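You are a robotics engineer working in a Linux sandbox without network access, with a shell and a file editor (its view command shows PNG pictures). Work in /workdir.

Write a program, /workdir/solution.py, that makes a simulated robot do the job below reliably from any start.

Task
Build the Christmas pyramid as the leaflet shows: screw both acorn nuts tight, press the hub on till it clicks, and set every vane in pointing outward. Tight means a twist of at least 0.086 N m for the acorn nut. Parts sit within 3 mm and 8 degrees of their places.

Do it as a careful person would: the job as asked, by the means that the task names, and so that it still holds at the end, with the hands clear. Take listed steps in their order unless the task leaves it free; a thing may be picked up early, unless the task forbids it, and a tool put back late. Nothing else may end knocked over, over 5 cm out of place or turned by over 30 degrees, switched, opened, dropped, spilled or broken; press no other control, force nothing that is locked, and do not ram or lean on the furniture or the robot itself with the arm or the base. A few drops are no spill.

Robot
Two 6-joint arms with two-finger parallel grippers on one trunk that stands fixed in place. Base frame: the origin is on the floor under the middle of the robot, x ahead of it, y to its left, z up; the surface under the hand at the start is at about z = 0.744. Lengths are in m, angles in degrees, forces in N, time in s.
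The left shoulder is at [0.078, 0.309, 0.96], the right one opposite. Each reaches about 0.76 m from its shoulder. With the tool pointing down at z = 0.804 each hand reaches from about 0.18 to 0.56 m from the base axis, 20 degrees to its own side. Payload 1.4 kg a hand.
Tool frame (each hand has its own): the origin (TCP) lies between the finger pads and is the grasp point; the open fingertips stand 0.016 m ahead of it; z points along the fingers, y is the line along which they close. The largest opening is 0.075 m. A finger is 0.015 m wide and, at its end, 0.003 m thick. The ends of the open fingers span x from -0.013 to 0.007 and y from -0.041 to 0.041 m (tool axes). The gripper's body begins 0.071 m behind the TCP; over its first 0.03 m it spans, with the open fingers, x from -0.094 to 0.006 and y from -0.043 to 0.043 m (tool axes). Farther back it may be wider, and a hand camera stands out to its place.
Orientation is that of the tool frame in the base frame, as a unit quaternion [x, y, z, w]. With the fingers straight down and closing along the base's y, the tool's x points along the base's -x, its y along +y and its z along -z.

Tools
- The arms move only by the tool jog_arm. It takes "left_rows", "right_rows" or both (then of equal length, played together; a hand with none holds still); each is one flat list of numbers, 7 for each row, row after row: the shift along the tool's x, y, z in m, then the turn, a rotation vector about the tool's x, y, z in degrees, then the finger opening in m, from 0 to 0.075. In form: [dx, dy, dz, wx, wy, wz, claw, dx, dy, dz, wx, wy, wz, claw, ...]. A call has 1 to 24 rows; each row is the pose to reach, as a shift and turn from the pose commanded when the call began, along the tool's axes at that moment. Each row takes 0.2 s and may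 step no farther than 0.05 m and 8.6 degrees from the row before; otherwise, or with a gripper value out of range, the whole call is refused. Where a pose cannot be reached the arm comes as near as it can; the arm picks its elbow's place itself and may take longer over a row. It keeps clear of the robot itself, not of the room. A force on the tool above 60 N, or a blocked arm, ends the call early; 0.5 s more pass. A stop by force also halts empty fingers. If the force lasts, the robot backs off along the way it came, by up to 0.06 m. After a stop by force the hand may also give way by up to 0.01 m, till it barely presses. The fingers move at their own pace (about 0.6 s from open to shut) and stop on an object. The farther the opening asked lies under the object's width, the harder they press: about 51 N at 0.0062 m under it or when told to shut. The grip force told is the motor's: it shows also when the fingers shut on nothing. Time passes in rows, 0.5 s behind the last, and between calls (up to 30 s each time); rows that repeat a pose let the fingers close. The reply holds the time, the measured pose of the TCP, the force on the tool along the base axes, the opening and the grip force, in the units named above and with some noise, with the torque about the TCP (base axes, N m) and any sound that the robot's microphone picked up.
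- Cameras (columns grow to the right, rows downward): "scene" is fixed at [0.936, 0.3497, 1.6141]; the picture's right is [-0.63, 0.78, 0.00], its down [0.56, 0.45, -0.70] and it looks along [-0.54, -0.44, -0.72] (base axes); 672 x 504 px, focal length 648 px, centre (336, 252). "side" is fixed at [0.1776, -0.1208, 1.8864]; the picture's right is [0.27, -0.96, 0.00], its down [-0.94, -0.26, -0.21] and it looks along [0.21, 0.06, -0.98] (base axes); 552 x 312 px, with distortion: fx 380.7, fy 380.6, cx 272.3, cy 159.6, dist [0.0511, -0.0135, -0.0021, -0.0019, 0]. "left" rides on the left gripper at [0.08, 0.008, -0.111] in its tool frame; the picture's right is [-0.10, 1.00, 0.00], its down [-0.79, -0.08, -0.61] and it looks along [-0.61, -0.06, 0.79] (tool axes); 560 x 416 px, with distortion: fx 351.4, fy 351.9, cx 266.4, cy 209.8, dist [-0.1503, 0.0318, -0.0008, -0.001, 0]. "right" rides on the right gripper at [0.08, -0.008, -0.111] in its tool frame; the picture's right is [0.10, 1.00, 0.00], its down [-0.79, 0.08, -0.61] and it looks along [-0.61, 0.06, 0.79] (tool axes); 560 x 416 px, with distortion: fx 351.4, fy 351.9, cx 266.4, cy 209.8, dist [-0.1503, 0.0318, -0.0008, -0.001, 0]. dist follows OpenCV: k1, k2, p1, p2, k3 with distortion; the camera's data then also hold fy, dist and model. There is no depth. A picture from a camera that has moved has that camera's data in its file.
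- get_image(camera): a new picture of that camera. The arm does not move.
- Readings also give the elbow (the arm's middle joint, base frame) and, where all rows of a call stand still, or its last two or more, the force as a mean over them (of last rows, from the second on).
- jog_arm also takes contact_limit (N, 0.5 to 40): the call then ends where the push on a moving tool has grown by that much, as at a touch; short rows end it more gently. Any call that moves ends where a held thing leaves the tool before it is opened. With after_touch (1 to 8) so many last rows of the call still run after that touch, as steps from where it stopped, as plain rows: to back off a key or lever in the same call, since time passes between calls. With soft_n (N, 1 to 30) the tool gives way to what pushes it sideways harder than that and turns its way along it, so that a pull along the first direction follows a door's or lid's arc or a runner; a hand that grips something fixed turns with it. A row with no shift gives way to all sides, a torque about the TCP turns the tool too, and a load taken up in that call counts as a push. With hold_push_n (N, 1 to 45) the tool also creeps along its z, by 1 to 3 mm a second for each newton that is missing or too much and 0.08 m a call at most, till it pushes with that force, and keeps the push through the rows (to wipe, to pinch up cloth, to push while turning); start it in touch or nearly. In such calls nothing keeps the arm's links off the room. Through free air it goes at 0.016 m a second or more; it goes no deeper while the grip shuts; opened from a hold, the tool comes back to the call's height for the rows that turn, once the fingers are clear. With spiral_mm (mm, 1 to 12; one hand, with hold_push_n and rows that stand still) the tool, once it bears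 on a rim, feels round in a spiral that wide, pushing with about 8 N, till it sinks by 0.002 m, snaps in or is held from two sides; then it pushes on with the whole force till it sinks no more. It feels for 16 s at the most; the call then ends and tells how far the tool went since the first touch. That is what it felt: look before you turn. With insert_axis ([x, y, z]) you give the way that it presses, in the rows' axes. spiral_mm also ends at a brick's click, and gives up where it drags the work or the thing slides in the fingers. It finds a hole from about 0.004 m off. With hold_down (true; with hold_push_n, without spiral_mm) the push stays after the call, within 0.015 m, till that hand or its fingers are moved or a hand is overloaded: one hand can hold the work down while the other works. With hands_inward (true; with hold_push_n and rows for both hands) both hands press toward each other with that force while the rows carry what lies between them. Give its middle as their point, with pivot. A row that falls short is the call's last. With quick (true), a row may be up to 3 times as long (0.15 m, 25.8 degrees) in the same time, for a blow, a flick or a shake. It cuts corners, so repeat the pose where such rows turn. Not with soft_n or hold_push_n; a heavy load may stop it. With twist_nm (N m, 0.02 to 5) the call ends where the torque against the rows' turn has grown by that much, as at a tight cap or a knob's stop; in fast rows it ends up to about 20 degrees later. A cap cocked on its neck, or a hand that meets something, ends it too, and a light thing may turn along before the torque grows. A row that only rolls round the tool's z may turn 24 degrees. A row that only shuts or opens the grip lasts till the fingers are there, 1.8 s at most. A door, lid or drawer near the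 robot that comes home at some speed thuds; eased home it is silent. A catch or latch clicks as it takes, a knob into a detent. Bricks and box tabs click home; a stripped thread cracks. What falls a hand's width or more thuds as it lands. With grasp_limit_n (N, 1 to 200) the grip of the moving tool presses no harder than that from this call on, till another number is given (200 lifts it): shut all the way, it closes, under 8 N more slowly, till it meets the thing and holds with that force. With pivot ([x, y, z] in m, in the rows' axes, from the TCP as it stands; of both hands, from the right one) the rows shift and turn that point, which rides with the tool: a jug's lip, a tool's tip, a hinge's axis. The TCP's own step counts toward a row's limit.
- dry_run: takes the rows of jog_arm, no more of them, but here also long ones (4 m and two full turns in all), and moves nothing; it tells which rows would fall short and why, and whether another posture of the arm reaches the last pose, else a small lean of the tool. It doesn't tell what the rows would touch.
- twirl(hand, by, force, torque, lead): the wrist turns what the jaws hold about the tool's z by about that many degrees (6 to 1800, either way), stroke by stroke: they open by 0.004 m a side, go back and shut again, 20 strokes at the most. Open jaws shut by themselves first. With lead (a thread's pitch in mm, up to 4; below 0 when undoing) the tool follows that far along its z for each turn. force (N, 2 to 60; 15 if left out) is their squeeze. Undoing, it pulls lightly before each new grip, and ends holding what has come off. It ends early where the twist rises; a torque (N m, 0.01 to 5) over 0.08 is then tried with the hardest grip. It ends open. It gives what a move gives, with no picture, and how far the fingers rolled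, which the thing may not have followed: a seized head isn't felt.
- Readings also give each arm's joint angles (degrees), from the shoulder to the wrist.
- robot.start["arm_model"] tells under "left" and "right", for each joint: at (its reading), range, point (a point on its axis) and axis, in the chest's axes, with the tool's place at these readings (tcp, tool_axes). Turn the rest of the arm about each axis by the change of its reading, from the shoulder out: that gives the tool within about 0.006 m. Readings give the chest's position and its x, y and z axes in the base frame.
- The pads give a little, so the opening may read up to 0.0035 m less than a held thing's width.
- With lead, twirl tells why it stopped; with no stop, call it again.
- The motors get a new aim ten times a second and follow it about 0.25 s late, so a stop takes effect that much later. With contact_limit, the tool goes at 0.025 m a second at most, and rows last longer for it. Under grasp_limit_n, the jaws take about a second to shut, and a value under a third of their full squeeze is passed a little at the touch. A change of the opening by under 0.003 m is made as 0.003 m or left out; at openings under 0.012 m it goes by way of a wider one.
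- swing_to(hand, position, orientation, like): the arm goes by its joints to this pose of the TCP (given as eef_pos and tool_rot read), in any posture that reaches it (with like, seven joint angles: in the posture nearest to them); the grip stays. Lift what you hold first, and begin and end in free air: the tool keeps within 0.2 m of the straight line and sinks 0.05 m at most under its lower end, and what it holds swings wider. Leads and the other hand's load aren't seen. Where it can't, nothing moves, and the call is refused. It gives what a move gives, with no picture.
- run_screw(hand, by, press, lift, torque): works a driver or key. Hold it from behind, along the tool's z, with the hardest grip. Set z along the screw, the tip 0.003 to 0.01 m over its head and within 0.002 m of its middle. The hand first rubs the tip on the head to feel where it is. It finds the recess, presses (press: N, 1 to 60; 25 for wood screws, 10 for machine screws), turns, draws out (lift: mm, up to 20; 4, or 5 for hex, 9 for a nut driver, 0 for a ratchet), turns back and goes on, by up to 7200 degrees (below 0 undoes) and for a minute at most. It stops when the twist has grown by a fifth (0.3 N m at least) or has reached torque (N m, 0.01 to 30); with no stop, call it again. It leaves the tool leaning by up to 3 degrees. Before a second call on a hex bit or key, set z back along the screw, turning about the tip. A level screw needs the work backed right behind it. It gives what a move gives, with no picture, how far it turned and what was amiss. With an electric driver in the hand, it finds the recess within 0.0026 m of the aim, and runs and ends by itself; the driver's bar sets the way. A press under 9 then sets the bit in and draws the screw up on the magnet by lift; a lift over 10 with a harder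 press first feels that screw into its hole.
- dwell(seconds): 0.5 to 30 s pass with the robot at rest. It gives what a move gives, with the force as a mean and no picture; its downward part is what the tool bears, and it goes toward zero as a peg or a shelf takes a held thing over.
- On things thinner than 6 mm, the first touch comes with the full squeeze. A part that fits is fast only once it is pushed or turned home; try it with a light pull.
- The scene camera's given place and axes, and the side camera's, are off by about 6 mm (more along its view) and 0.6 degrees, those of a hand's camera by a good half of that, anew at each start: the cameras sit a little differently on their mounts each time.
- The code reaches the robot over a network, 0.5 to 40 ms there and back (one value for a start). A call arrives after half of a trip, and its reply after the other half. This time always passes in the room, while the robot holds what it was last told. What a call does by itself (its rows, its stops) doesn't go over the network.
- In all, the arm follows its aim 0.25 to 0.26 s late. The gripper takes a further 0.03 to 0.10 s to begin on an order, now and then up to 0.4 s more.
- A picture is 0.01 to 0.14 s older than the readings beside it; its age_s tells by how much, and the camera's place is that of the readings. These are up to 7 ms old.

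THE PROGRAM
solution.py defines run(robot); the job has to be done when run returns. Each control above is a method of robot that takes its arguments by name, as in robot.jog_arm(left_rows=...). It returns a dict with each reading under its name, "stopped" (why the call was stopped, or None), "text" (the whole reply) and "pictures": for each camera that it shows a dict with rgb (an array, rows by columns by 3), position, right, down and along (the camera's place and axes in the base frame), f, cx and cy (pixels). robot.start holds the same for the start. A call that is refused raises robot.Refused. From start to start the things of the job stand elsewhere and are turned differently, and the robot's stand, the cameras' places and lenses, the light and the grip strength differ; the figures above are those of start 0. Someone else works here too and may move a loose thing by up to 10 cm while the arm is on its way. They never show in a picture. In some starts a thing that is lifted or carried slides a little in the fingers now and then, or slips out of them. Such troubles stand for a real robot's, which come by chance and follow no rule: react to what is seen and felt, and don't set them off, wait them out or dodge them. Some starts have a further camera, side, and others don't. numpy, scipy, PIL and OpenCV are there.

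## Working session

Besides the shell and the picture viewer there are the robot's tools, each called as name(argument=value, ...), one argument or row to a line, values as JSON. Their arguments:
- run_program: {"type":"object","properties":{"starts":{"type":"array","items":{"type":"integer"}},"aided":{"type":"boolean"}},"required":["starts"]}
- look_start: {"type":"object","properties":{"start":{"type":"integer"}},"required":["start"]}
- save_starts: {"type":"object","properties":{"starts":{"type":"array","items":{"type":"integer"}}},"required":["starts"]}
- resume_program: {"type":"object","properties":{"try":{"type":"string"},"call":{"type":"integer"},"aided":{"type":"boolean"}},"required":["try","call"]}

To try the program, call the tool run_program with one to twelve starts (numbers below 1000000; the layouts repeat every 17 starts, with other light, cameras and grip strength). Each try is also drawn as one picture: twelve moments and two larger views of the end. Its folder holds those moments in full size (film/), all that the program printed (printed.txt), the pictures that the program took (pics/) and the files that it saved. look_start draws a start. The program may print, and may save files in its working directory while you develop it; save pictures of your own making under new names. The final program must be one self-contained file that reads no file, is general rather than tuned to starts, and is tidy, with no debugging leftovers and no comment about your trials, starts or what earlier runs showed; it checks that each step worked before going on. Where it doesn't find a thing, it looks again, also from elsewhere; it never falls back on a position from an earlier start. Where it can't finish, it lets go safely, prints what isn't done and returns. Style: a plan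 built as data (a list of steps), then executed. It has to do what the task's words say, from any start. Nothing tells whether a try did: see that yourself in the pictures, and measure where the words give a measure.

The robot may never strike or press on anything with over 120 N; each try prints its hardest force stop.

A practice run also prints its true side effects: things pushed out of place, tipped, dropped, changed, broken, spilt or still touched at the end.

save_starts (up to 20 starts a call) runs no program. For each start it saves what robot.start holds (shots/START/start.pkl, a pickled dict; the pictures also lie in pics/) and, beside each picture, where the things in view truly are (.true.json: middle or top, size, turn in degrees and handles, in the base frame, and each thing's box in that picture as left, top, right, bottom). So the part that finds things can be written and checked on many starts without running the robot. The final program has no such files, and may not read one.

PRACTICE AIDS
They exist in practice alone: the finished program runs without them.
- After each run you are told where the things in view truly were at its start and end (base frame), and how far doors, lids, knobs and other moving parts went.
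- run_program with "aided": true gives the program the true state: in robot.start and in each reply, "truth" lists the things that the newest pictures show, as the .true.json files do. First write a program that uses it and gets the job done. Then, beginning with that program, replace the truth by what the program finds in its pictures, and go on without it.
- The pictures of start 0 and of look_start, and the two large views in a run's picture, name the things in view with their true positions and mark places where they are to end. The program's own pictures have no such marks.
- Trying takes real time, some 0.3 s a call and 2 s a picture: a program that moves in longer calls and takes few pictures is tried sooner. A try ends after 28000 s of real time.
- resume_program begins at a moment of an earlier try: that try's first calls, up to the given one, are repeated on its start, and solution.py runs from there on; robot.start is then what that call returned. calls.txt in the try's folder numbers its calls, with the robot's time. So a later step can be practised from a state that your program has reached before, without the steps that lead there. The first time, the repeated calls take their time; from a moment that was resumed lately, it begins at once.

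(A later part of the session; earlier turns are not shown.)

```bash
cd /workdir && cat src/60_hand.py src/65_bench.py
```

```text
# ---------------------------------------------------------------------------
# A hand: its shape, where it truly is, and how to move it through friction.
# ---------------------------------------------------------------------------

OPEN = 0.075
DOWN = np.diag([-1.0, 1, -1])
PAD = np.array([-1, 0, 9]) * MM
# Sections through a finger: z, x of its front and back edges, y of its inner and outer faces.
FINGER = np.array([(14, 6.6, -4.6, -0.7, 2.4), (-12.2, 7.2, -29.2, 0.25, 6.6), (-50, 7.5, -66, 2.45, 22)])


def finger_shape(side):
    sections = FINGER * [1, 1, 1, side, side]
    solids = [Convex([(x, y, s[0]) for s in sections[k:k + 2] for x in s[1:3] for y in s[3:]]) for k in (0, 1)]
    carriage = box((-94, 7.5), (side * 2, side * 23), (-68, -50))
    lines = [Line(sections[:, [1, 4, 0]]), Line(np.vstack([sections[0, [1, 3, 0]], sections[:2, [2, 3, 0]]]))]
    return Shape([], lines, solids + [carriage])


def finger_balls():
    """Balls (x, y, z, radius) that fill the finger on the side of positive y."""
    balls = []
    for z in (14, 10.5, 6, 1, -5, -11, -18, -26, -36, -48, -58):
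        front, back, inner, outer = (np.interp(-z, -FINGER[:, 0], FINGER[:, k]) for k in range(1, 5))
        inner, back = max(inner, 0), back - 2 if z > -40 else -94
        radius = (outer - inner) / 2 + 0.6
        count = int(np.ceil((front - back - 2 * radius) / (1.2 * radius + 1.5))) + 1
        balls += [(x, inner + radius, z, radius) for x in np.linspace(back + radius, front - radius, count)]
    return np.array(balls) * MM


FINGER_SHAPES = {side: finger_shape(side) for side in (-1, 1)}
FINGER_BALLS = finger_balls()
PALM_SHAPE = Shape([box((-94, 6), (-46, 46), (-86, -53)), Turned([(31, -200), (31, -86)], (-44, 0))])
BOOM_SHAPE = Shape([box((-20, 75), (-13, 13), (-132, -112)), box((72, 103), (-21, 21), (-136, -104))])
PALM_BALLS = np.array([(x, y, -69, 20) for x in (-80, -56, -32, -8) for y in (-29, -10, 10, 29)]
                      + [(-44, 0, z, 35) for z in (-105, -135)] + [(x, 0, -122, 16) for x in (-5, 12, 29, 46, 63)]
                      + [(87, 0, -120, 28)]) * MM
# Radii of the foot, the upper arm, the forearm and the wrist.
LINK_RADII = (50, 45, 40, 48)


def gripper_balls(width):
    finger = FINGER_BALLS + [0, width / 2, 0, 0]
    return np.vstack([PALM_BALLS, finger, finger * [1, -1, 1, 1]])


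class Trouble(Exception):
    """A step did not work out."""


class Hand:
    """One arm with its gripper and camera.

    The readings miss the truth by degrees, so a Kalman filter learns from every picture: the joints'
    offsets and sag, the place of the foot, the camera's seat, and a local rest that fades with travel.
    """

    OFFSET, SAG, FOOT, MOUNT, REST = (slice(k, k + 6) for k in range(0, 30, 6))
    PLAY = np.array([0.19, 0.04, 0.01, 0.03, 0.06, 0.04]) * DEG
    LOADED_PLAY = np.array([0, 0, 0, 0.1, 0.08, 0.1]) * DEG
    LEVERS = np.array([0.45, 0.4, 0.35, 0.22, 0.2, 0.13])
    STIFFNESS = np.array([80, 80, 80, 10, 10, 10])
    REST_COV = spread(0.9, 0.2)
    UNSURE_PLAY = np.array([0.06, 0.03, 0.02, 0.05, 0.06, 0.12]) * DEG

    def __init__(self, robot, side):
        start = robot.start
        self.robot, self.side, self.arm = robot, side, Arm(start, side)
        self.state = np.zeros(30)
        self.state[self.SAG] = np.array([0, 1.3, 0.3, 5.5, 6.5, 0]) * DEG
        self.cov = block_diag(np.diag(np.array([0, 0.6, 0.5, 3, 1.5, 2.5]) * DEG) ** 2,
                              np.diag(np.array([0, 1, 1, 2.5, 4, 0]) * DEG) ** 2,
                              spread(15, (0.7, 0.8, 1.2)), spread(3.2, 0.35), self.REST_COV)
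        self.joints, self.slack, self.heard = self.arm.read(start), np.zeros(6), ""
        self.drag = np.c_[np.zeros(6), [0.22, 0.25, 0.3, 0.28, 0.32, 0.28]] * DEG
        self.drag_cov = np.tile(np.diag([0.12, 0.15]) ** 2 * DEG ** 2, (6, 1, 1))
        self.command, self.adrift, self.seen_at = self.arm.forward(self.joints), True, self.joints
        self.mount = inverse(self.command) @ camera_pose(start["pictures"][side])
        self.opening, self.held, self.finger_looks = OPEN, None, 0
        self.camera = Node(np.eye(4))
        self.tool = Node(np.eye(4), parent=self.camera)
        lengths = norm(np.diff(self.arm.skeleton(self.joints), axis=0)) / MM
        self.links = [Shape([Turned([(0.6 * r, -r), (r, -0.4 * r), (r, length + 0.4 * r), (0.6 * r, length + r)])])
                      for r, length in zip(LINK_RADII, lengths)]
        self.note(start)
        self.berth = pose(DOWN, self.arm.foot * [1, 1.35, 1] + [0.21, 0, 0.08])
        self.parked_nodes = self.nodes(self.solve(self.berth)[0])

    # What the hand knows of itself.

    def note(self, reply):
        joints = self.arm.read(reply)
        self.pass_through(joints)
        self.reply, self.width = reply, reply[self.side + "_gripper_width"]
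        self.force, self.torque = (np.array(reply[self.side + key]) for key in ("_ft_force", "_wrist_torque"))
        self.update_nodes()

    def update_nodes(self):
        self.pose = self.tool_at(self.joints)
        self.camera.local, self.tool.local = self.pose @ self.eye, inverse(self.eye)

    def pass_through(self, joints):
        self.slack = np.clip(self.slack - (joints - self.joints), -self.PLAY, self.PLAY)
        self.joints = joints

    def overhang(self, joints):
        """The lever of the hand's weight about each joint."""
        frames = self.arm.frames(joints)
        weight = apply(frames[5] @ self.arm.tool, [-0.04, 0, -0.11])
        levers = [weight - apply(frame, point) for frame, point in zip(frames, self.arm.points)]
        axes = [frame[..., :3, :3] @ axis for frame, axis in zip(frames, self.arm.axes)]
        return np.stack([r[..., 0] * a[..., 1] - r[..., 1] * a[..., 0] for r, a in zip(levers, axes)], axis=-1)

    def true_joints(self, joints):
        overhang = self.overhang(joints)
        sag = self.state[self.SAG] * overhang + self.LOADED_PLAY * np.tanh(overhang / 0.003)
        return joints + self.slack + self.state[self.OFFSET] + sag

    @property
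    def stand(self):
        return nudged(shift(self.arm.foot), self.state[self.FOOT]) @ shift(-self.arm.foot)

    def tool_at(self, joints):
        return nudged(self.stand @ self.arm.forward(self.true_joints(joints)), self.state[self.REST])

    @property
    def eye(self):
        """The camera's pose in the tool frame."""
        return nudged(self.mount, self.state[self.MOUNT])

    def solve(self, tools, rounds=3):
        """Joint readings that truly put the tool at these poses, and the room left to the limits."""
        joints, room = self.arm.solve(inverse(self.stand) @ tools)
        for _ in range(rounds):
            joints, room = self.arm.solve(self.arm.forward(joints) @ inverse(self.tool_at(joints)) @ tools)
        return joints, room

    def nodes(self, joints):
        """The hand as solids: two fingers, palm, camera boom, then the links."""
        tool = self.tool_at(joints)
        nodes = [Node(tool @ shift(side * self.width / 2 * Y), shape=FINGER_SHAPES[side]) for side in (-1, 1)]
        nodes += [Node(tool, shape=PALM_SHAPE), Node(tool, shape=BOOM_SHAPE)]
        points = apply(self.stand, self.arm.skeleton(self.true_joints(joints)))
        nodes += [Node(pose(tilt_onto(Z, b - a), a), shape=link) for a, b, link in zip(points, points[1:], self.links)]
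        for node in nodes:
            node.margin = 1.5 * MM
        return nodes

    def balls(self, joints, width):
        """Balls that fill palm, fingers and arm in a stack of postures: centres, radii and gaps to its own links."""
        local = gripper_balls(width)
        points = apply(self.stand, self.arm.skeleton(self.true_joints(joints)))
        centres, radii = [apply(self.tool_at(joints), local[:, :3])], [local[:, 3]]
        for link, count in ((1, 8), (2, 8), (3, 3)):
            share = np.linspace(0, 1, count)[:, None]
            centres.append(points[:, link, None] * (1 - share) + points[:, link + 1, None] * share)
            radii.append(np.full(count, LINK_RADII[link] * MM))
        links = np.concatenate([points[:, :1] - 0.04 * Z, points[:, :1], centres[1], centres[2][:, :-2]], axis=1)
        own = norm(centres[0][:, :len(PALM_BALLS), None] - links[:, None]).min(axis=2) - PALM_BALLS[:, 3] - 0.045
        return np.concatenate(centres, axis=1), np.concatenate(radii), own

    def camera_slope(self):
        """How the camera's pose changes with the filter's state."""
        tool = self.pose
        eye = (tool @ self.eye)[:3, 3]
        carried = lever(eye - tool[:3, 3])
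        by_joint = carried @ self.arm.jacobian(self.true_joints(self.joints))
        return np.hstack([by_joint, by_joint * self.overhang(self.joints), lever(eye - self.arm.foot),
                          block_diag(tool[:3, :3], tool[:3, :3]), carried])

    def forget(self):
        """Lets what was learnt of the last posture fade with the way gone since."""
        way = self.joints - self.seen_at
        keep = np.ones(30)
        keep[self.REST] = np.exp(-norm(way) / 0.6 - 0.01)
        self.state, self.cov, self.seen_at = self.state * keep, self.cov * np.outer(keep, keep), self.joints
        play = self.arm.jacobian(self.joints) * self.UNSURE_PLAY * min(norm(way) / DEG, 1)
        self.cov[self.REST, self.REST] += (1 - keep[-1] ** 2) * self.REST_COV + play @ play.T
        self.update_nodes()

    def learn(self, slope, twist, cov):
        """Takes over what a fit made of slope @ state: its change and its new covariance."""
        before = slope @ self.cov @ slope.T
        gain = np.linalg.solve(before, slope @ self.cov).T
        self.state = self.state + gain @ twist
        self.cov = self.cov - gain @ (before - cov) @ gain.T
        self.cov = (self.cov + self.cov.T) / 2
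        self.update_nodes()

    # Moving.

    def friction(self, joints):
        """How far each joint trails its command."""
        return self.drag[:, 1] + np.abs(self.overhang(joints)) * [0, 0.8, 0.2, 0.5, 0, 0] * DEG

    def learn_drag(self, lead, miss):
        """A Kalman filter for each joint's standing error and friction, from where a free move ended."""
        slopes = np.c_[np.ones(6), lead]
        self.drag_cov += np.diag([0.025, 0.012]) ** 2 * DEG ** 2
        along = np.einsum("jab,jb->ja", self.drag_cov, slopes) * (np.abs(lead) > 0.9)[:, None]
        gains = along / (np.sum(along * slopes, axis=1) + (0.22 * DEG) ** 2)[:, None]
        self.drag += gains * np.clip(miss, -0.8 * DEG, 0.8 * DEG)[:, None]
        self.drag_cov -= gains[:, :, None] * along[:, None]

    def send(self, commands, **options):
        """Plays joint commands as rows. Tells whether they ran to their end."""
        tools = [self.command]
        for tool in self.arm.forward(np.array(commands)):
            step = difference(tool, tools[-1])
            count = int(max(norm(step[:3]) / 0.048, norm(step[3:]) / (8.4 * DEG))) + 1
            tools += list(nudged(tools[-1], np.linspace(0, step, count + 1)[1:]))
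        self.heard = ""
        for first in range(1, len(tools), 24):
            steps = inverse(self.command) @ tools[first:first + 24]
            shifts, turns = np.round(steps[:, :3, 3], 4), np.round(rotvec(steps[:, :3, :3]) / DEG, 2)
            rows = np.c_[shifts, turns, np.full(len(steps), self.opening)]
            reply = self.robot.jog_arm(**{self.side + "_rows": rows.ravel().tolist()}, **options)
            self.command = self.command @ pose(rot(turns[-1] * DEG), shifts[-1])
            self.heard += reply["text"]
            done = not reply["stopped"] and "out of reach" not in reply["text"]
            if not done:
                self.command, self.adrift = self.arm.forward(self.arm.read(reply)), True
                break
        self.note(reply)
        if self.held is not None and ("left the tool" in self.heard or self.width < 1.5 * MM):
            part, self.held = self.held, None
            part.fix_to(None)
            raise Trouble(f"the {part.name} slipped out of the fingers")
        return done

    def anchor(self):
        """Rows count from the last command, which a stop leaves unknown. A swing on the spot sets it anew."""
        if self.adrift:
            tool = self.arm.forward(self.joints)
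            position, turn = np.round(tool[:3, 3], 4), np.round(Rotation.from_matrix(tool[:3, :3]).as_quat(), 4)
            try:
                self.note(self.robot.swing_to(hand=self.side, position=position.tolist(), orientation=turn.tolist()))
            except self.robot.Refused:
                return
            self.command, self.adrift = pose(Rotation.from_quat(turn).as_matrix(), position), False

    def strain(self, joints, force, torque=(0, 0, 0)):
        """How far the joints' commands must lead for the pads to exert a force and a torque."""
        torque = torque + np.cross(self.tool_at(joints)[:3, :3] @ PAD, force)
        return self.arm.jacobian(self.true_joints(joints)).T @ np.r_[force, torque] / self.STIFFNESS

    def resting(self, joints):
        """The command that just holds a posture."""
        return joints + self.drag[:, 0] + (0 if self.held is None else self.strain(joints, self.held.kind.weight * Z))

    def follow(self, path, free=False, **options):
        """Runs through postures, a row each, with every joint led by as much as it trails."""
        lead, commands = np.zeros(6), []
        for joints in path:
            lead = np.clip(lead + (joints - self.joints) / (0.1 * DEG), -1, 1)
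            commands.append(self.resting(joints) + lead * self.friction(joints))
            self.pass_through(joints)
        done = self.send(commands, **options)
        if done and free:
            miss = path[-1] - self.joints
            self.adrift |= np.abs(miss).max() > 2 * DEG
            if not self.adrift:
                self.learn_drag(lead, miss)
        return done

    def press(self, force, torque=(0, 0, 0), rows=3):
        """Leans on what the hand touches."""
        strain = self.strain(self.joints, force, torque)
        return self.send([self.resting(self.joints) + strain * min((k + 1) / rows, 1) for k in range(rows + 2)])

    def line(self, start, goal, step):
        """Postures along the straight way between two tool poses, and the room they leave to the limits."""
        way = difference(goal, start)
        count = int(max(norm(way[:3]), norm(way[3:]) * 0.12) / step) + 1
        return self.solve(nudged(start, np.linspace(0, way, count + 1)[1:]))

    def glide(self, *goals, step=4 * MM, **options):
        """Moves along straight lines, as far as the arm reaches."""
        paths, rooms = zip(*(self.line(a, b, step) for a, b in zip((self.pose,) + goals, goals)))
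        path = np.vstack(paths)[np.minimum.accumulate(np.concatenate(rooms)) > DEG]
        return len(path) > 0 and self.follow(path, **options)

    def jaws(self, opening, squeeze=None):
        self.opening = float(np.clip(opening, 0, OPEN))
        return self.send([self.resting(self.joints)] * (3 if squeeze is None else 7), **({"grasp_limit_n": squeeze} if squeeze else {}))


# ---------------------------------------------------------------------------
# The bench: what stands where, kept up to date from the hands' cameras.
# ---------------------------------------------------------------------------

class Bench:
    def __init__(self, robot):
        self.robot = robot
        self.hands = [Hand(robot, side) for side in HANDS]
        self.kit = Node(np.eye(4))
        self.tray = Node(np.eye(4), parent=self.kit, shape=tray_shape(), name="tray")
        self.base = Node(np.eye(4), parent=self.kit, shape=base_shape(), name="base")
        leaflet = Convex([(x, y, z) for y in (-230, 230) for x, z in ((215, -12), (330, 290), (400, -12))])
        self.leaflet = Node(np.eye(4), parent=self.kit, shape=Shape([leaflet]), name="leaflet")
        table = box((-235, 600), (-900, 700), (-100, -BOARD_THICKNESS))
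        self.table = Node(np.eye(4), parent=self.kit, shape=Shape([table]), name="table")
        trunk = Shape([box((-130, 168), (-442, 442), (790, 862)), Turned([(45, 860), (35, 1700)], (-40, 0))])
        self.trunk = Node(np.eye(4), shape=trunk, name="trunk")
        packed = [("beam", [BEAM_REST]), *HOLDERS.items()]
        self.parts = [Part(name, at(*place), self.kit) for name, places in packed for place in places]

    @property
    def things(self):
        return [self.tray, self.base, self.leaflet, self.trunk] + self.parts

    def other(self, hand):
        return self.hands[hand is self.hands[0]]

    def loose(self, name):
        return [part for part in self.parts if part.name == name and part.seat is None]

    def built(self, name):
        return [self.base] if name == "base" else [part for part in self.parts if part.name == name and part.seat]

    def missing(self, name):
        return KINDS[name].count - sum(part.name == name for part in self.parts)

    def floor(self, points):
        """The height of the table, the board or the base under points."""
        x, y, _ = np.moveaxis(apply(inverse(self.kit.pose), points), -1, 0) / MM
        on_board = (x > BOARD_X[0]) & (x < BOARD_X[1]) & (y > BOARD_Y[0]) & (y < BOARD_Y[1])
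        on_base = norm((points - self.base.position)[..., :2]) < BASE_RADIUS * MM
        return self.kit.position[2] + np.where(on_base, BASE_TOP, np.where(on_board, 0, -BOARD_THICKNESS)) * MM

    def downhill(self, point, radius):
        """The way down a step of the floor that lies within radius of the point, if there is one."""
        ways = spin(np.arange(36) * np.pi / 18)[:, :3, 0]
        slope = self.floor(point + radius * ways) @ ways
        return -unit(slope) if norm(slope) > MM else None

    def landed(self, shape, where):
        """The pose, raised or lowered till the shape touches the floor."""
        corners = apply(where, np.vstack([shape.corners * [share, share, 1] for share in (1, 0.6, 0.2)]))
        return shift(np.max(self.floor(corners) - corners[:, 2]) * Z) @ where

    def robot_nodes(self, looking=None):
        """What of the robot may stand in a camera's way."""
        return [node for hand in self.hands for node in hand.nodes(hand.joints)
                if hand is not looking or node.shape is not BOOM_SHAPE]

    def look(self, hand):
        """Takes a picture with a hand, and finds in it where the hand and the base are."""
        view = View(self.robot.get_image(camera=hand.side)["pictures"][hand.side], None)
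        hand.forget()
        if hand.finger_looks < 3 and hand.held is None:
            self.find_fingers(hand, view)
        view.camera, view.blockers = hand.camera, self.robot_nodes(hand)
        slope, before = hand.camera_slope(), hand.camera.pose
        hand.camera.cov = slope @ hand.cov @ slope.T
        unsure = np.sqrt(np.trace(hand.camera.cov[3:, 3:])) * view.focal[0] > 8
        fits = []
        for slide in (0.4, 10):
            self.base.cov = spread((slide, slide, 0.03), (0, 0, slide / 2))
            fit = Fit([view], [self.tray, self.base], [hand.camera, self.base], self.things)
            if unsure or slide > 1:
                fit.search(400, 16)
            fit.search(30, 4).refine()
            support, count = fit.support(self.base)
            fits.append((fit.quality - 0.08 * len(fits), fit, fit.state))
            fit.undo()
            if support > 0.55 or count < 60:
                break
        _, fit, state = max(fits, key=lambda entry: entry[0])
        view.quality = fit.quality
        if fit.quality > 0.4 and fit.count > 25:
            fit.place(state)
            hand.learn(slope, difference(hand.camera.pose, before), fit.covariance(hand.camera))
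        self.trunk.local = shift(np.mean([each.state[each.FOOT][:3] for each in self.hands], axis=0))
        view.camera, view.blockers = Node(hand.camera.pose), self.robot_nodes(hand)
        return view

    @staticmethod
    def find_fingers(hand, view):
        """The fingers in the picture tell how the camera sits on the hand."""
        view.camera = Node(hand.eye, hand.cov[hand.MOUNT, hand.MOUNT])
        fingers = [Node(shift(side * hand.width / 2 * Y), shape=FINGER_SHAPES[side]) for side in (-1, 1)]
        fit = Fit([view], fingers, [view.camera], fingers).search(60, 8).refine()
        if fit.quality > 0.55:
            hand.learn(np.eye(30)[hand.MOUNT], difference(view.camera.pose, hand.eye), fit.covariance(view.camera))
            hand.finger_looks += 1

    def measure(self, part, views, cov, tries=40):
        """Fits a part that may have moved by cov (in its parent's axes)."""
        part.cov = cov
        return Fit(views, [part], [part], self.things).search(tries, 6).refine()

    def follow(self, part, view):
        """Fits a built part anew, with what rides on it. The carousel and the hub may have spun to any turn."""
        if part not in self.parts:
            return
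        riders = [other for other in self.parts if other.rides_on(part)]
        span = 0 if part.name not in ROTOR else 360 if len(riders) > 1 else 360 / part.kind.folds
        before, part.cov, found = part.local, spread(*part.kind.play), [(0.4, part.local)]
        for angle in np.arange(0, max(span, 1), 15):
            part.local = before @ spin(angle * DEG)
            fit = Fit([view], riders, [part], self.things).search(12, 6).refine()
            found.append((fit.quality + 0.02 * (angle == 0), part.local))
            supports = [support for support, count in map(fit.support, riders) if count > 20]
            if len(supports) > 1 and min(supports) > 0.6:
                break
        _, part.local = max(found, key=lambda entry: entry[0])
```

```bash
cd /workdir && cat src/70_plan.py src/80_find.py
```

```text
# ---------------------------------------------------------------------------
# Planning: clear postures, and clear ways between them.
# ---------------------------------------------------------------------------

LEANS = np.unique(np.outer((-1, 1), np.r_[0:43:7, 46:63:4, 68:170:8]))


@functools.lru_cache(maxsize=None)
def holds_on(kind):
    """Tool poses in a part's frame by grip, yaw and lean, and their costs: infinite where the hand fouls the part."""
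    turns = spin(np.radians(kind.yaws))[:, None] @ pose(rot(np.outer(-LEANS * DEG, Y)) @ DOWN)
    tools, costs = [], []
    for grip in kind.grips:
        tools.append(at(*grip.point) @ turns @ shift(-PAD))
        balls, clear = gripper_balls(grip.width * MM), True
        for solid in kind.shape.solids:
            gripped = solid.distance(np.array([grip.point]) * MM)[0] < 0
            chosen = balls[:len(PALM_BALLS)] if gripped else balls
            centres = apply(tools[-1], chosen[:, :3])
            gaps = solid.distance(centres.reshape(-1, 3)).reshape(centres.shape[:-1]) - chosen[:, 3]
            clear &= gaps.min(axis=-1) > 1.5 * MM
        costs.append(np.where(clear, grip.cost, np.inf))
    return np.array(tools), np.array(costs)


class Planner:
    MARGIN = 14 * MM

    def __init__(self, bench):
        self.bench = bench

    def gaps_to(self, nodes, centres, radii):
        """How far balls are from these nodes, up to the margin."""
        points, radii = centres.reshape(-1, 3), np.broadcast_to(radii, centres.shape[:-1]).ravel()
        gaps = np.full(len(points), self.MARGIN)
        low, high = points.T - (radii + self.MARGIN), points.T + (radii + self.MARGIN)
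        low, high = np.ascontiguousarray(low), np.ascontiguousarray(high)
        least, most = low.min(axis=1), high.max(axis=1)
        for node in nodes:
            where = node.pose
            corners = apply(where, node.shape.corners)
            start, end = corners.min(axis=0), corners.max(axis=0)
            if np.any(start > most) or np.any(end < least):
                continue
            near = np.flatnonzero(np.all((low < end[:, None]) & (high > start[:, None]), axis=0))
            for chosen in (near[radii[near] < 8 * MM], near[radii[near] >= 8 * MM]):
                if len(chosen):
                    distance = node.shape.distance(apply(inverse(where), points[chosen]), self.MARGIN + radii[chosen].max())
                    gaps[chosen] = np.minimum(gaps[chosen], distance - radii[chosen])
        return gaps.reshape(centres.shape[:-1])

    def gaps(self, hand, joints, width, other_arm, skip=None, load=None):
        """Centres of the hand's balls in a stack of postures, and their gaps."""
        bench = self.bench
        centres, radii, own = hand.balls(joints, width)
        if load is not None:
            centres = np.concatenate([centres, apply(hand.tool_at(joints) @ load.local, load.dots)], axis=1)
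            radii = np.r_[radii, np.full(len(load.dots), 1.5 * MM)]
        things = [node for node in bench.things + [bench.table] if not (node.rides_on(hand.tool) or node is skip)]
        gaps = self.gaps_to(things, centres, radii)
        some = (radii > 12 * MM) | (np.arange(len(radii)) % 6 == 0)
        gaps[:, some] = np.minimum(gaps[:, some], self.gaps_to(other_arm, centres[:, some], radii[some] + 0.03))
        gaps[:, :own.shape[1]] = np.minimum(gaps[:, :own.shape[1]], own)
        return centres, gaps

    def costs(self, hand, tools, width, skip=None, least=0.0):
        """How awkward tool poses are: near the arm's limits or near things. Infinite where they are not to be had."""
        costs = np.full(len(tools), np.inf)
        near = np.flatnonzero(hand.solve(tools, rounds=0)[1] > -8 * DEG) if len(tools) else ()
        for first in range(0, len(near), 200):
            joints, room = hand.solve(tools[near[first:first + 200]], rounds=2)
            reached = (room > 2.5 * DEG) & (joints[:, 2] < 160 * DEG)
            if reached.any():
                joints, room = joints[reached], room[reached]
                gaps = self.gaps(hand, joints, width, self.bench.other(hand).parked_nodes, skip)[1]
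                tight, bulky = gaps.min(axis=1), gaps[:, :len(PALM_BALLS)].min(axis=1)
                cost = (2 * np.exp(-room / (6 * DEG)) + np.exp((joints[:, 2] / DEG - 150) / 10)
                        + 1.5 * np.exp(-np.abs(tight - least) / (2 * MM)) + 2 * np.exp(-np.maximum(bulky, 0) / (5 * MM)))
                costs[near[first:first + 200][reached]] = np.where(tight >= least, cost, np.inf)
        return costs

    def hold_costs(self, hand, part, wheres, rise, wanted=True):
        """Costs by pose, grip, yaw and lean of coming in to the part, gripping it and lifting it by rise."""
        local, costs = holds_on(part.kind)
        tools = np.array(wheres)[:, None, None, None] @ local
        slant = np.abs(tools[..., 2, 1])
        costs = costs + 0.8 * angle_between(tools[..., :3, 2], -Z) ** 2 + 8 * slant ** 2
        costs[~((tools[..., 2, 2] < 0.1) & (slant < 0.42) & wanted)] = np.inf
        for k, grip in enumerate(part.kind.grips):
            for up, back, width in ((0, 0, grip.opening), (rise, 0, grip.width), (0, grip.back, grip.opening),
                                    (0, grip.back / 2, grip.opening), (0, 0, grip.width)):
                alive = costs[:, k] < np.inf
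                stage = shift(up * Z) @ tools[:, k][alive] @ at(0, 0, -back)
                costs[:, k][alive] += self.costs(hand, stage, width * MM, part) / 2
        return costs

    def stations(self, hand, joints):
        """Postures above the given one, some drawn in toward the arm's foot or pushed away from it."""
        tool = hand.tool_at(joints)
        inward = unit((hand.arm.foot - tool[:3, 3]) * [1, 1, 0])
        offsets = [up * Z + back * inward for up in (0.0, 0.025, 0.06, 0.11, 0.17, 0.25) for back in (-0.05, 0, 0.05, 0.13)]
        found, room = hand.solve(shift(np.array(offsets)) @ tool)
        return found[room > 3 * DEG]

    def route(self, hand, goal):
        """Corners of a short way in joint space that keeps the margin, save near its two ends."""
        ends, other = np.array([hand.joints, goal]), self.bench.other(hand)
        width, other_arm = max(hand.width, hand.opening), other.nodes(other.joints)
        end_centres, end_gaps = self.gaps(hand, ends, width, other_arm, load=hand.held)

        def spare(postures):
            centres, gaps = self.gaps(hand, postures, width, other_arm, load=hand.held)
            ways = [norm(centres - end) for end in end_centres]
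            needs = [gap.min() / 2 + gap / 2 - 2 * MM + 0.12 * way for gap, way in zip(end_gaps, ways)]
            lows = [end[:, 2].min() - 8 * MM + 0.5 * way for end, way in zip(end_centres, ways)]
            over = centres[..., 2] - np.minimum(np.minimum(*lows), self.bench.kit.position[2] + 60 * MM)
            return np.minimum(gaps - np.minimum(np.minimum(*needs), self.MARGIN - MM), over).min(axis=1)

        def snag(a, b):
            postures = np.linspace(a, b, int(norm((b - a) * hand.LEVERS) / 0.009) + 4)
            for sample in (postures[2::5], postures):
                spares = spare(sample)
                if spares.min() < 0:
                    return sample[np.argmin(spares)]
            return None

        if snag(*ends) is None:
            return ends
        nodes = np.vstack([self.stations(hand, joints) for joints in (ends[0], ends[1], ends.mean(axis=0))])
        for _ in range(3):
            nodes = np.vstack([ends, nodes[spare(nodes) >= 0]]) if len(nodes) else ends
            way = self.shortest(nodes * hand.LEVERS, lambda a, b: snag(nodes[a], nodes[b]), hand.LEVERS)
            if way:
                return nodes[way]
            scatter = nodes[RANDOM.integers(len(nodes), size=150)] + RANDOM.normal(size=(150, 6)) * 0.05 / hand.LEVERS
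            nodes = np.vstack([nodes[2:], np.clip(scatter, *(hand.arm.limits + [8 * DEG, -16 * DEG]).T)])
        return None

    @staticmethod
    def shortest(points, snag, scale):
        """The shortest way from point 0 to point 1. Legs are checked only once a way would use them."""
        legs = points - points[:, None]
        squares = norm(legs) ** 2 + 1e-9
        lengths, checked = norm(legs) + 0.03, set()
        for _ in range(90):
            distances, before = dijkstra(lengths, indices=0, return_predecessors=True)
            if distances[1] == np.inf:
                break
            way = [1]
            while way[0] != 0:
                way.insert(0, before[way[0]])
            for a, b in set(zip(way, way[1:])) - checked:
                found = snag(a, b)
                if found is not None:
                    offsets = found * scale - points[:, None]
                    share = np.clip(np.sum(offsets * legs, axis=2) / squares, 0, 1)
                    lengths += 0.1 * np.exp(-(norm(offsets - share[..., None] * legs) / 0.04) ** 2)
                    lengths[a, b] = lengths[b, a] = np.inf
                    break
                checked.add((a, b))
            else:
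                return way
        return None

    def travel(self, hand, tool):
        """Takes the hand through free air to a pose."""
        goal, room = hand.solve(tool)
        if room < DEG:
            raise Trouble(f"out of reach for the {hand.side} hand")
        hand.anchor()
        corners, path = self.route(hand, goal), []
        if corners is None:
            hand.glide(shift(0.05 * Z) @ hand.pose, step=8 * MM)
            corners = self.route(hand, goal)
        if corners is None:
            raise Trouble(f"no clear way for the {hand.side} hand")
        for a, b in zip(corners, corners[1:]):
            count = int(max(norm((b - a) * hand.LEVERS) / 0.024, norm(b - a) / (5 * DEG))) + 2
            path += [a + (b - a) * np.sin(np.pi / 2 * (k + 1) / count) ** 2 for k in range(count)]
        if not hand.follow(path + [goal], free=True):
            raise Trouble(f"the {hand.side} hand was stopped on its way")

    def viewpoint(self, hand, target, distance, steep, swing):
        """A tool pose whose camera sees target, about this steeply and this far round from the arm's side; its cost."""
        bearing = heading(target - hand.arm.foot)
        options = np.array(list(itertools.product((1, 1.25, 1.6), range(25, 91, 10), range(-100, 101, 20))), float)
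        pitch, yaw = options[:, 1] * DEG, bearing + options[:, 2] * DEG
        along = np.c_[np.cos(pitch) * np.cos(yaw), np.cos(pitch) * np.sin(yaw), -np.sin(pitch)]
        right = np.c_[-np.sin(yaw), np.cos(yaw), 0 * yaw]
        eyes = pose(np.stack([right, np.cross(along, right), along], axis=-1), target - along * distance * options[:, :1])
        tools = eyes @ pose(rot(-8 * DEG * X)) @ inverse(hand.eye)
        misses = 4 * (options[:, 0] - 1) + ((options[:, 1] - steep) / 20) ** 2 + ((options[:, 2] - swing) / 30) ** 2
        for chosen in np.array_split(np.argsort(misses), 5):
            costs = misses[chosen] + self.costs(hand, tools[chosen], OPEN, least=self.MARGIN - MM)
            if costs.min() < np.inf:
                return tools[chosen[np.argmin(costs)]], costs.min()
        return None, np.inf

    def park(self, hand):
        if norm(difference(hand.pose, hand.berth) * np.repeat([1, 0.1], 3)) > 0.04:
            self.travel(hand, hand.berth)

    def go(self, hand, tool):
        """Gets the other arm out of the way, then travels."""
        self.park(self.bench.other(hand))
        self.travel(hand, tool)


# ---------------------------------------------------------------------------
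# Finding the kit and its loose parts.
# ---------------------------------------------------------------------------

def grid(xs, ys, step, z=0.0):
    return np.stack(np.meshgrid(np.arange(*xs, step), np.arange(*ys, step), z, indexing="ij"), axis=-1)[:, :, 0]


def peaks(values, window, count):
    """Indices of the highest local maxima of a map."""
    values = values.astype(np.float32)
    found = np.argwhere((values >= cv2.dilate(values, np.ones((window, window), np.uint8))) & (values > 0))
    return tuple(found[np.argsort(-values[tuple(found.T)])[:count]].T)


# Where to look: x and y on the board (mm), distance (m), steepness and swing (degrees).
FIRST_LOOKS = {"right": [(-30, -120, 0.36, 60, 0), (0, 0, 0.3, 50, 20)], "left": [(0, 90, 0.38, 60, 0)]}
SWEEPS = [[(-80, 190, 0.32, 75, -20), (20, 300, 0.32, 65, -30), (-70, 370, 0.32, 75, 20), (40, 380, 0.32, 60, 10)],
          [(60, 470, 0.32, 60, -20), (-120, 470, 0.32, 70, -20), (-170, 290, 0.32, 80, 0), (-150, 110, 0.32, 70, 20),
           (90, 190, 0.34, 60, 20)],
          [(-120, -30, 0.32, 70, -20), (80, -80, 0.34, 60, -20), (-70, -200, 0.32, 70, 20), (60, -300, 0.32, 60, 0),
           (-90, -380, 0.32, 70, -20)]]


class Finder:
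    CERTAIN, LIKELY, POSSIBLE = 0.63, 0.54, 0.42

    def __init__(self, bench, planner):
        self.bench, self.planner = bench, planner

    # The kit, from the fixed cameras.

    def kit_guesses(self, view, things):
        """Looks for the base's round rim, then turns the rest of the kit about it."""
        places = grid((0.2, 0.8), (-0.4, 0.4), 8 * MM, TABLE_HEIGHT + BOARD_THICKNESS * MM)
        rim, tangents = Rim((0, 0, BASE_TOP), BASE_RADIUS).edges(Z, 16 * MM)
        places = places[peaks(view.matches(places[:, :, None] + rim, tangents, 2.5).mean(axis=-1), 7, 8)]
        guesses = []
        for place in places:
            self.bench.kit.local = shift(place)
            outlines = [Outline(view, thing, things, 8) for thing in things]
            points = np.vstack([apply(o.thing.local, o.points) for o in outlines])
            tangents = np.vstack([o.tangents for o in outlines])
            turns = spin(np.radians(np.arange(-30, 31, 1.5)))
            poses = shift(place + grid((-0.008, 0.01), (-0.008, 0.01), 0.008).reshape(-1, 1, 3)) @ turns
            scores = view.matches(apply(poses, points), apply(turns, tangents), 2.0).sum(axis=-1) / (len(points) + 30)
            guesses.append((scores.max() - np.median(scores), poses.reshape(-1, 4, 4)[np.argmax(scores)]))
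        return [guess for _, guess in sorted(guesses, key=lambda entry: -entry[0])[:2]]

    def fit_kit(self, pictures):
        """Fits the kit to the fixed cameras' pictures. Tells whether it is there."""
        bench = self.bench
        views = [View(picture, Node(camera_pose(picture), spread(7, 0.5)), bench.robot_nodes() + [bench.trunk])
                 for picture in pictures]
        things, found = [bench.tray, bench.base] + bench.parts, []
        bench.kit.cov = spread((15, 15, 9), (0, 0, 1.5))
        for guess in [guess for view in views for guess in self.kit_guesses(view, things)]:
            bench.kit.local = guess
            fit = Fit(views, things, [bench.kit] + [view.camera for view in views], things)
            fit.search(200, 8).search(20, 3).refine()
            found.append((fit.quality, bench.kit.local))
            fit.undo()
            if fit.quality > 0.6:
                break
        quality, bench.kit.local = max(found, key=lambda entry: entry[0], default=(0, np.eye(4)))
        return quality > 0.5

    def find_kit(self):
        robot = self.bench.robot
        names = [name for name in robot.start["pictures"] if name not in HANDS]
        if not self.fit_kit([robot.start["pictures"][name] for name in names]):
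            self.bench.kit.local = shift(-Z)
            for hand in self.bench.hands:
                hand.glide(shift(0.05 * Z) @ hand.pose, step=12 * MM)
                self.planner.park(hand)
            if not self.fit_kit([robot.get_image(camera=name)["pictures"][name] for name in names]):
                raise Trouble("the kit is nowhere to be seen")

    # Loose parts, in views that are at hand.

    def bare(self, view):
        """Which pixels show the table, the board or the base, away from all that is known to be there."""
        bench = self.bench
        coarse = grid((4, view.size[0] + 4), (4, view.size[1] + 4), 8)[..., :2]
        rays, height = view.rays(coarse), view.camera.position[2] - bench.kit.position[2] - MM
        ends = view.camera.position + rays * height / np.maximum(-rays[:, 2:], 0.25)
        known = view.blockers + [thing for thing in bench.things if thing is not bench.base]
        bare = (view.visible(ends, known) & (rays[:, 2] < -0.35)).reshape(coarse.shape[:2])
        bare = np.kron(bare.T, np.ones((8, 8), np.uint8))[:view.size[1], :view.size[0]]
        rims = view.pixels(apply(bench.base.pose, Outline(view, bench.base, []).points))[0].astype(int)
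        bare[rims[:, 1], rims[:, 0]] = 0
        return cv2.erode(bare, np.ones((13, 13), np.uint8))

    def seeds(self, patch, views, bares):
        """Places where the views agree on a patch of this paint and size."""
        bench, step = self.bench, 4 * MM
        places = apply(bench.kit.pose, grid((-0.25, 0.18), (-0.56, 0.6), step))
        places[..., 2] = bench.floor(places) + 13 * MM
        total, count = np.zeros(places.shape[:2]), np.zeros(places.shape[:2])
        for view, bare in zip(views, bares):
            pixels, seen = view.pixels(places)
            columns, rows = pixels[seen].astype(int).T
            signs = view.painted(patch.paint) * bare if patch.paint else view.ringed(bare, patch.radius * MM, places[..., 2].mean())
            total[seen] += signs[rows, columns]
            count[seen] += 0.3 + 0.7 * bare[rows, columns]
        total, count = (cv2.GaussianBlur(a, (0, 0), 0.25 * patch.radius * MM / step) for a in (total, count))
        return places[peaks(total / (count + 0.7) - 0.03, 7, 14)]

    def lies(self, part, seed, views):
        """The likeliest ways for a part to rest with its patch near the seed: standing, lying and leaning."""
        kind, bench = part.kind, self.bench
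        own = spin(np.radians(np.arange(0, 360 / kind.folds, 12) if kind.folds else [0]))
        yaws = spin(np.radians(np.arange(0, 360, 30 if part.shape.radius < 0.05 else 12)))
        groups = [(own, 1), ([yaw @ pose(rot(np.r_[rest, 0] * DEG)) for rest in kind.rests for yaw in yaws], 2)]
        downhill = bench.downhill(seed, kind.patch.radius * MM + 4 * MM)
        if downhill is not None:
            groups.append(([pose(rot(np.cross(Z, downhill) * tilt * DEG)) @ turn for tilt in (15, 25, 35) for turn in own], 1))
        reach = max(8, 0.3 * kind.patch.radius) * MM
        shifts, likeliest = grid((-reach, reach + MM), (-reach, reach + MM), 2.6 * MM).reshape(-1, 1, 3), []
        for turns, count in groups:
            found = []
            for turn in turns:
                where, scores = bench.landed(part.shape, shift(seed) @ turn @ inverse(at(*kind.patch.point))), 0
                for view in views:
                    points, tangents = part.shape.edges(apply(inverse(where), view.camera.position), part.shape.radius / 9)
                    scores += view.matches(apply(where, points) + shifts, apply(turn, tangents), 2.0).mean(axis=1)
                found.append((scores.max(), shift(shifts[np.argmax(scores), 0]) @ where))
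            likeliest += [where for _, where in sorted(found, key=lambda entry: -entry[0])[:count]]
        return likeliest

    def examine(self, name, seed, views, guesses=()):
        """The part of this kind that best explains the edges round a seed, and how well it does."""
        bench, part = self.bench, Part(name, shift(seed))
        probes = seed + grid((-0.012, 0.013), (-0.012, 0.013), 0.012).reshape(-1, 3)
        worth = [view.visible(probes, view.blockers + bench.things).mean() / norm(view.camera.position - seed) for view in views]
        views = [views[k] for k in np.argsort(worth)[::-1][:3] if worth[k] > 0]
        if not views:
            return 0.0, part

        def fitted(where, cov, bonus):
            part.local = where
            fit = bench.measure(part, views, cov, tries=16)
            return fit.quality * fit.count / (fit.count + 10) + bonus, part.local, 3 * fit.covariance(part)

        found = [fitted(where, spread((4, 4, 2), (0.4, 0.4, 5)), 0.01) if where[2, 2] > 0.995
                 else fitted(where, spread((4, 4, 3), (5, 5, 12)), -0.01) for where in self.lies(part, seed, views) + list(guesses)]
        merit, where, _ = max(found, key=lambda entry: entry[0])
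        if merit > 0.3:
            found.append(fitted(where, spread(4, 10), -0.07))
        merit, part.local, part.cov = max(found, key=lambda entry: entry[0])
        if not part.kind.folds:
            part.local = part.local @ spin(heading(part.local[2, :3]))
        inside = self.planner.gaps_to(bench.parts + [bench.leaflet], apply(part.pose, part.dots), 0.0) < -MM
        return merit * (inside.mean() < 0.15), part

    def spot(self, views):
        """Adds the missing parts that these views show, and looks closer at what may be one."""
        bench, doubtful, bares = self.bench, [], [self.bare(view) for view in views]
        for name, kind in KINDS.items():
            for seed in self.seeds(kind.patch, views, bares) if bench.missing(name) else ():
                if bench.missing(name):
                    merit, part = self.examine(name, seed, views)
                    if merit > self.CERTAIN:
                        part.sure = part.tilt < 2 * DEG and name != "nut"
                        bench.parts.append(part)
                    elif merit > self.POSSIBLE:
                        doubtful.append((merit, part))
        for _, part in sorted(doubtful, key=lambda entry: -entry[0]):
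            if bench.missing(part.name) and all(norm(part.middle - other.middle) > 18 * MM for other in bench.parts):
                bench.parts.append(part)
                self.inspect(part)

    # Going to look.

    def view_of(self, target, distance, steep, swing, hands=None):
        """A view of the target from the hand that gets the best one, as a list."""
        options = [(hand, *self.planner.viewpoint(hand, target, distance, steep, swing)) for hand in hands or self.bench.hands]
        hand, tool, cost = min(options, key=lambda option: option[2] + 20 * norm(target - option[0].arm.foot))
        if cost == np.inf:
            return []
        hand.opening = OPEN
        self.planner.go(hand, tool)
        return [self.bench.look(hand)]

    def sweep(self, stops, hands=None):
        return [view for x, y, *how in stops for view in self.view_of(apply(self.bench.kit.pose, [x * MM, y * MM, 0]), *how, hands)]

    def inspect(self, part):
        """Looks at a loose part from two sides, and strikes it off if it is not there. Gives the views."""
        target = apply(part.pose, np.array(part.kind.patch.point) * MM)
        views = [view for swing in (-40, 40) for view in self.view_of(target, 0.21 + 1.2 * part.shape.radius, 50, swing)]
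        self.bench.parts.remove(part)
        merit, found = self.examine(part.name, target, views, [part.pose])
        if merit > self.LIKELY:
            found.sure = True
            self.bench.parts.append(found)
        return views

    def search(self, views):
        """Looks for all missing parts: in these views, then over more and more of the table."""
        for stops in [[]] + SWEEPS:
            if any(self.bench.missing(name) for name in KINDS):
                views = views[-2:] + self.sweep(stops)
                self.spot(views)

    def survey(self):
        """Finds the kit, lets each hand learn where it is from it, and finds the loose parts."""
        left, right = self.bench.hands
        self.find_kit()
        self.sweep(FIRST_LOOKS["right"], [right])
        self.spot(self.sweep(FIRST_LOOKS["left"] + SWEEPS[0], [left]))
        self.search([])
```

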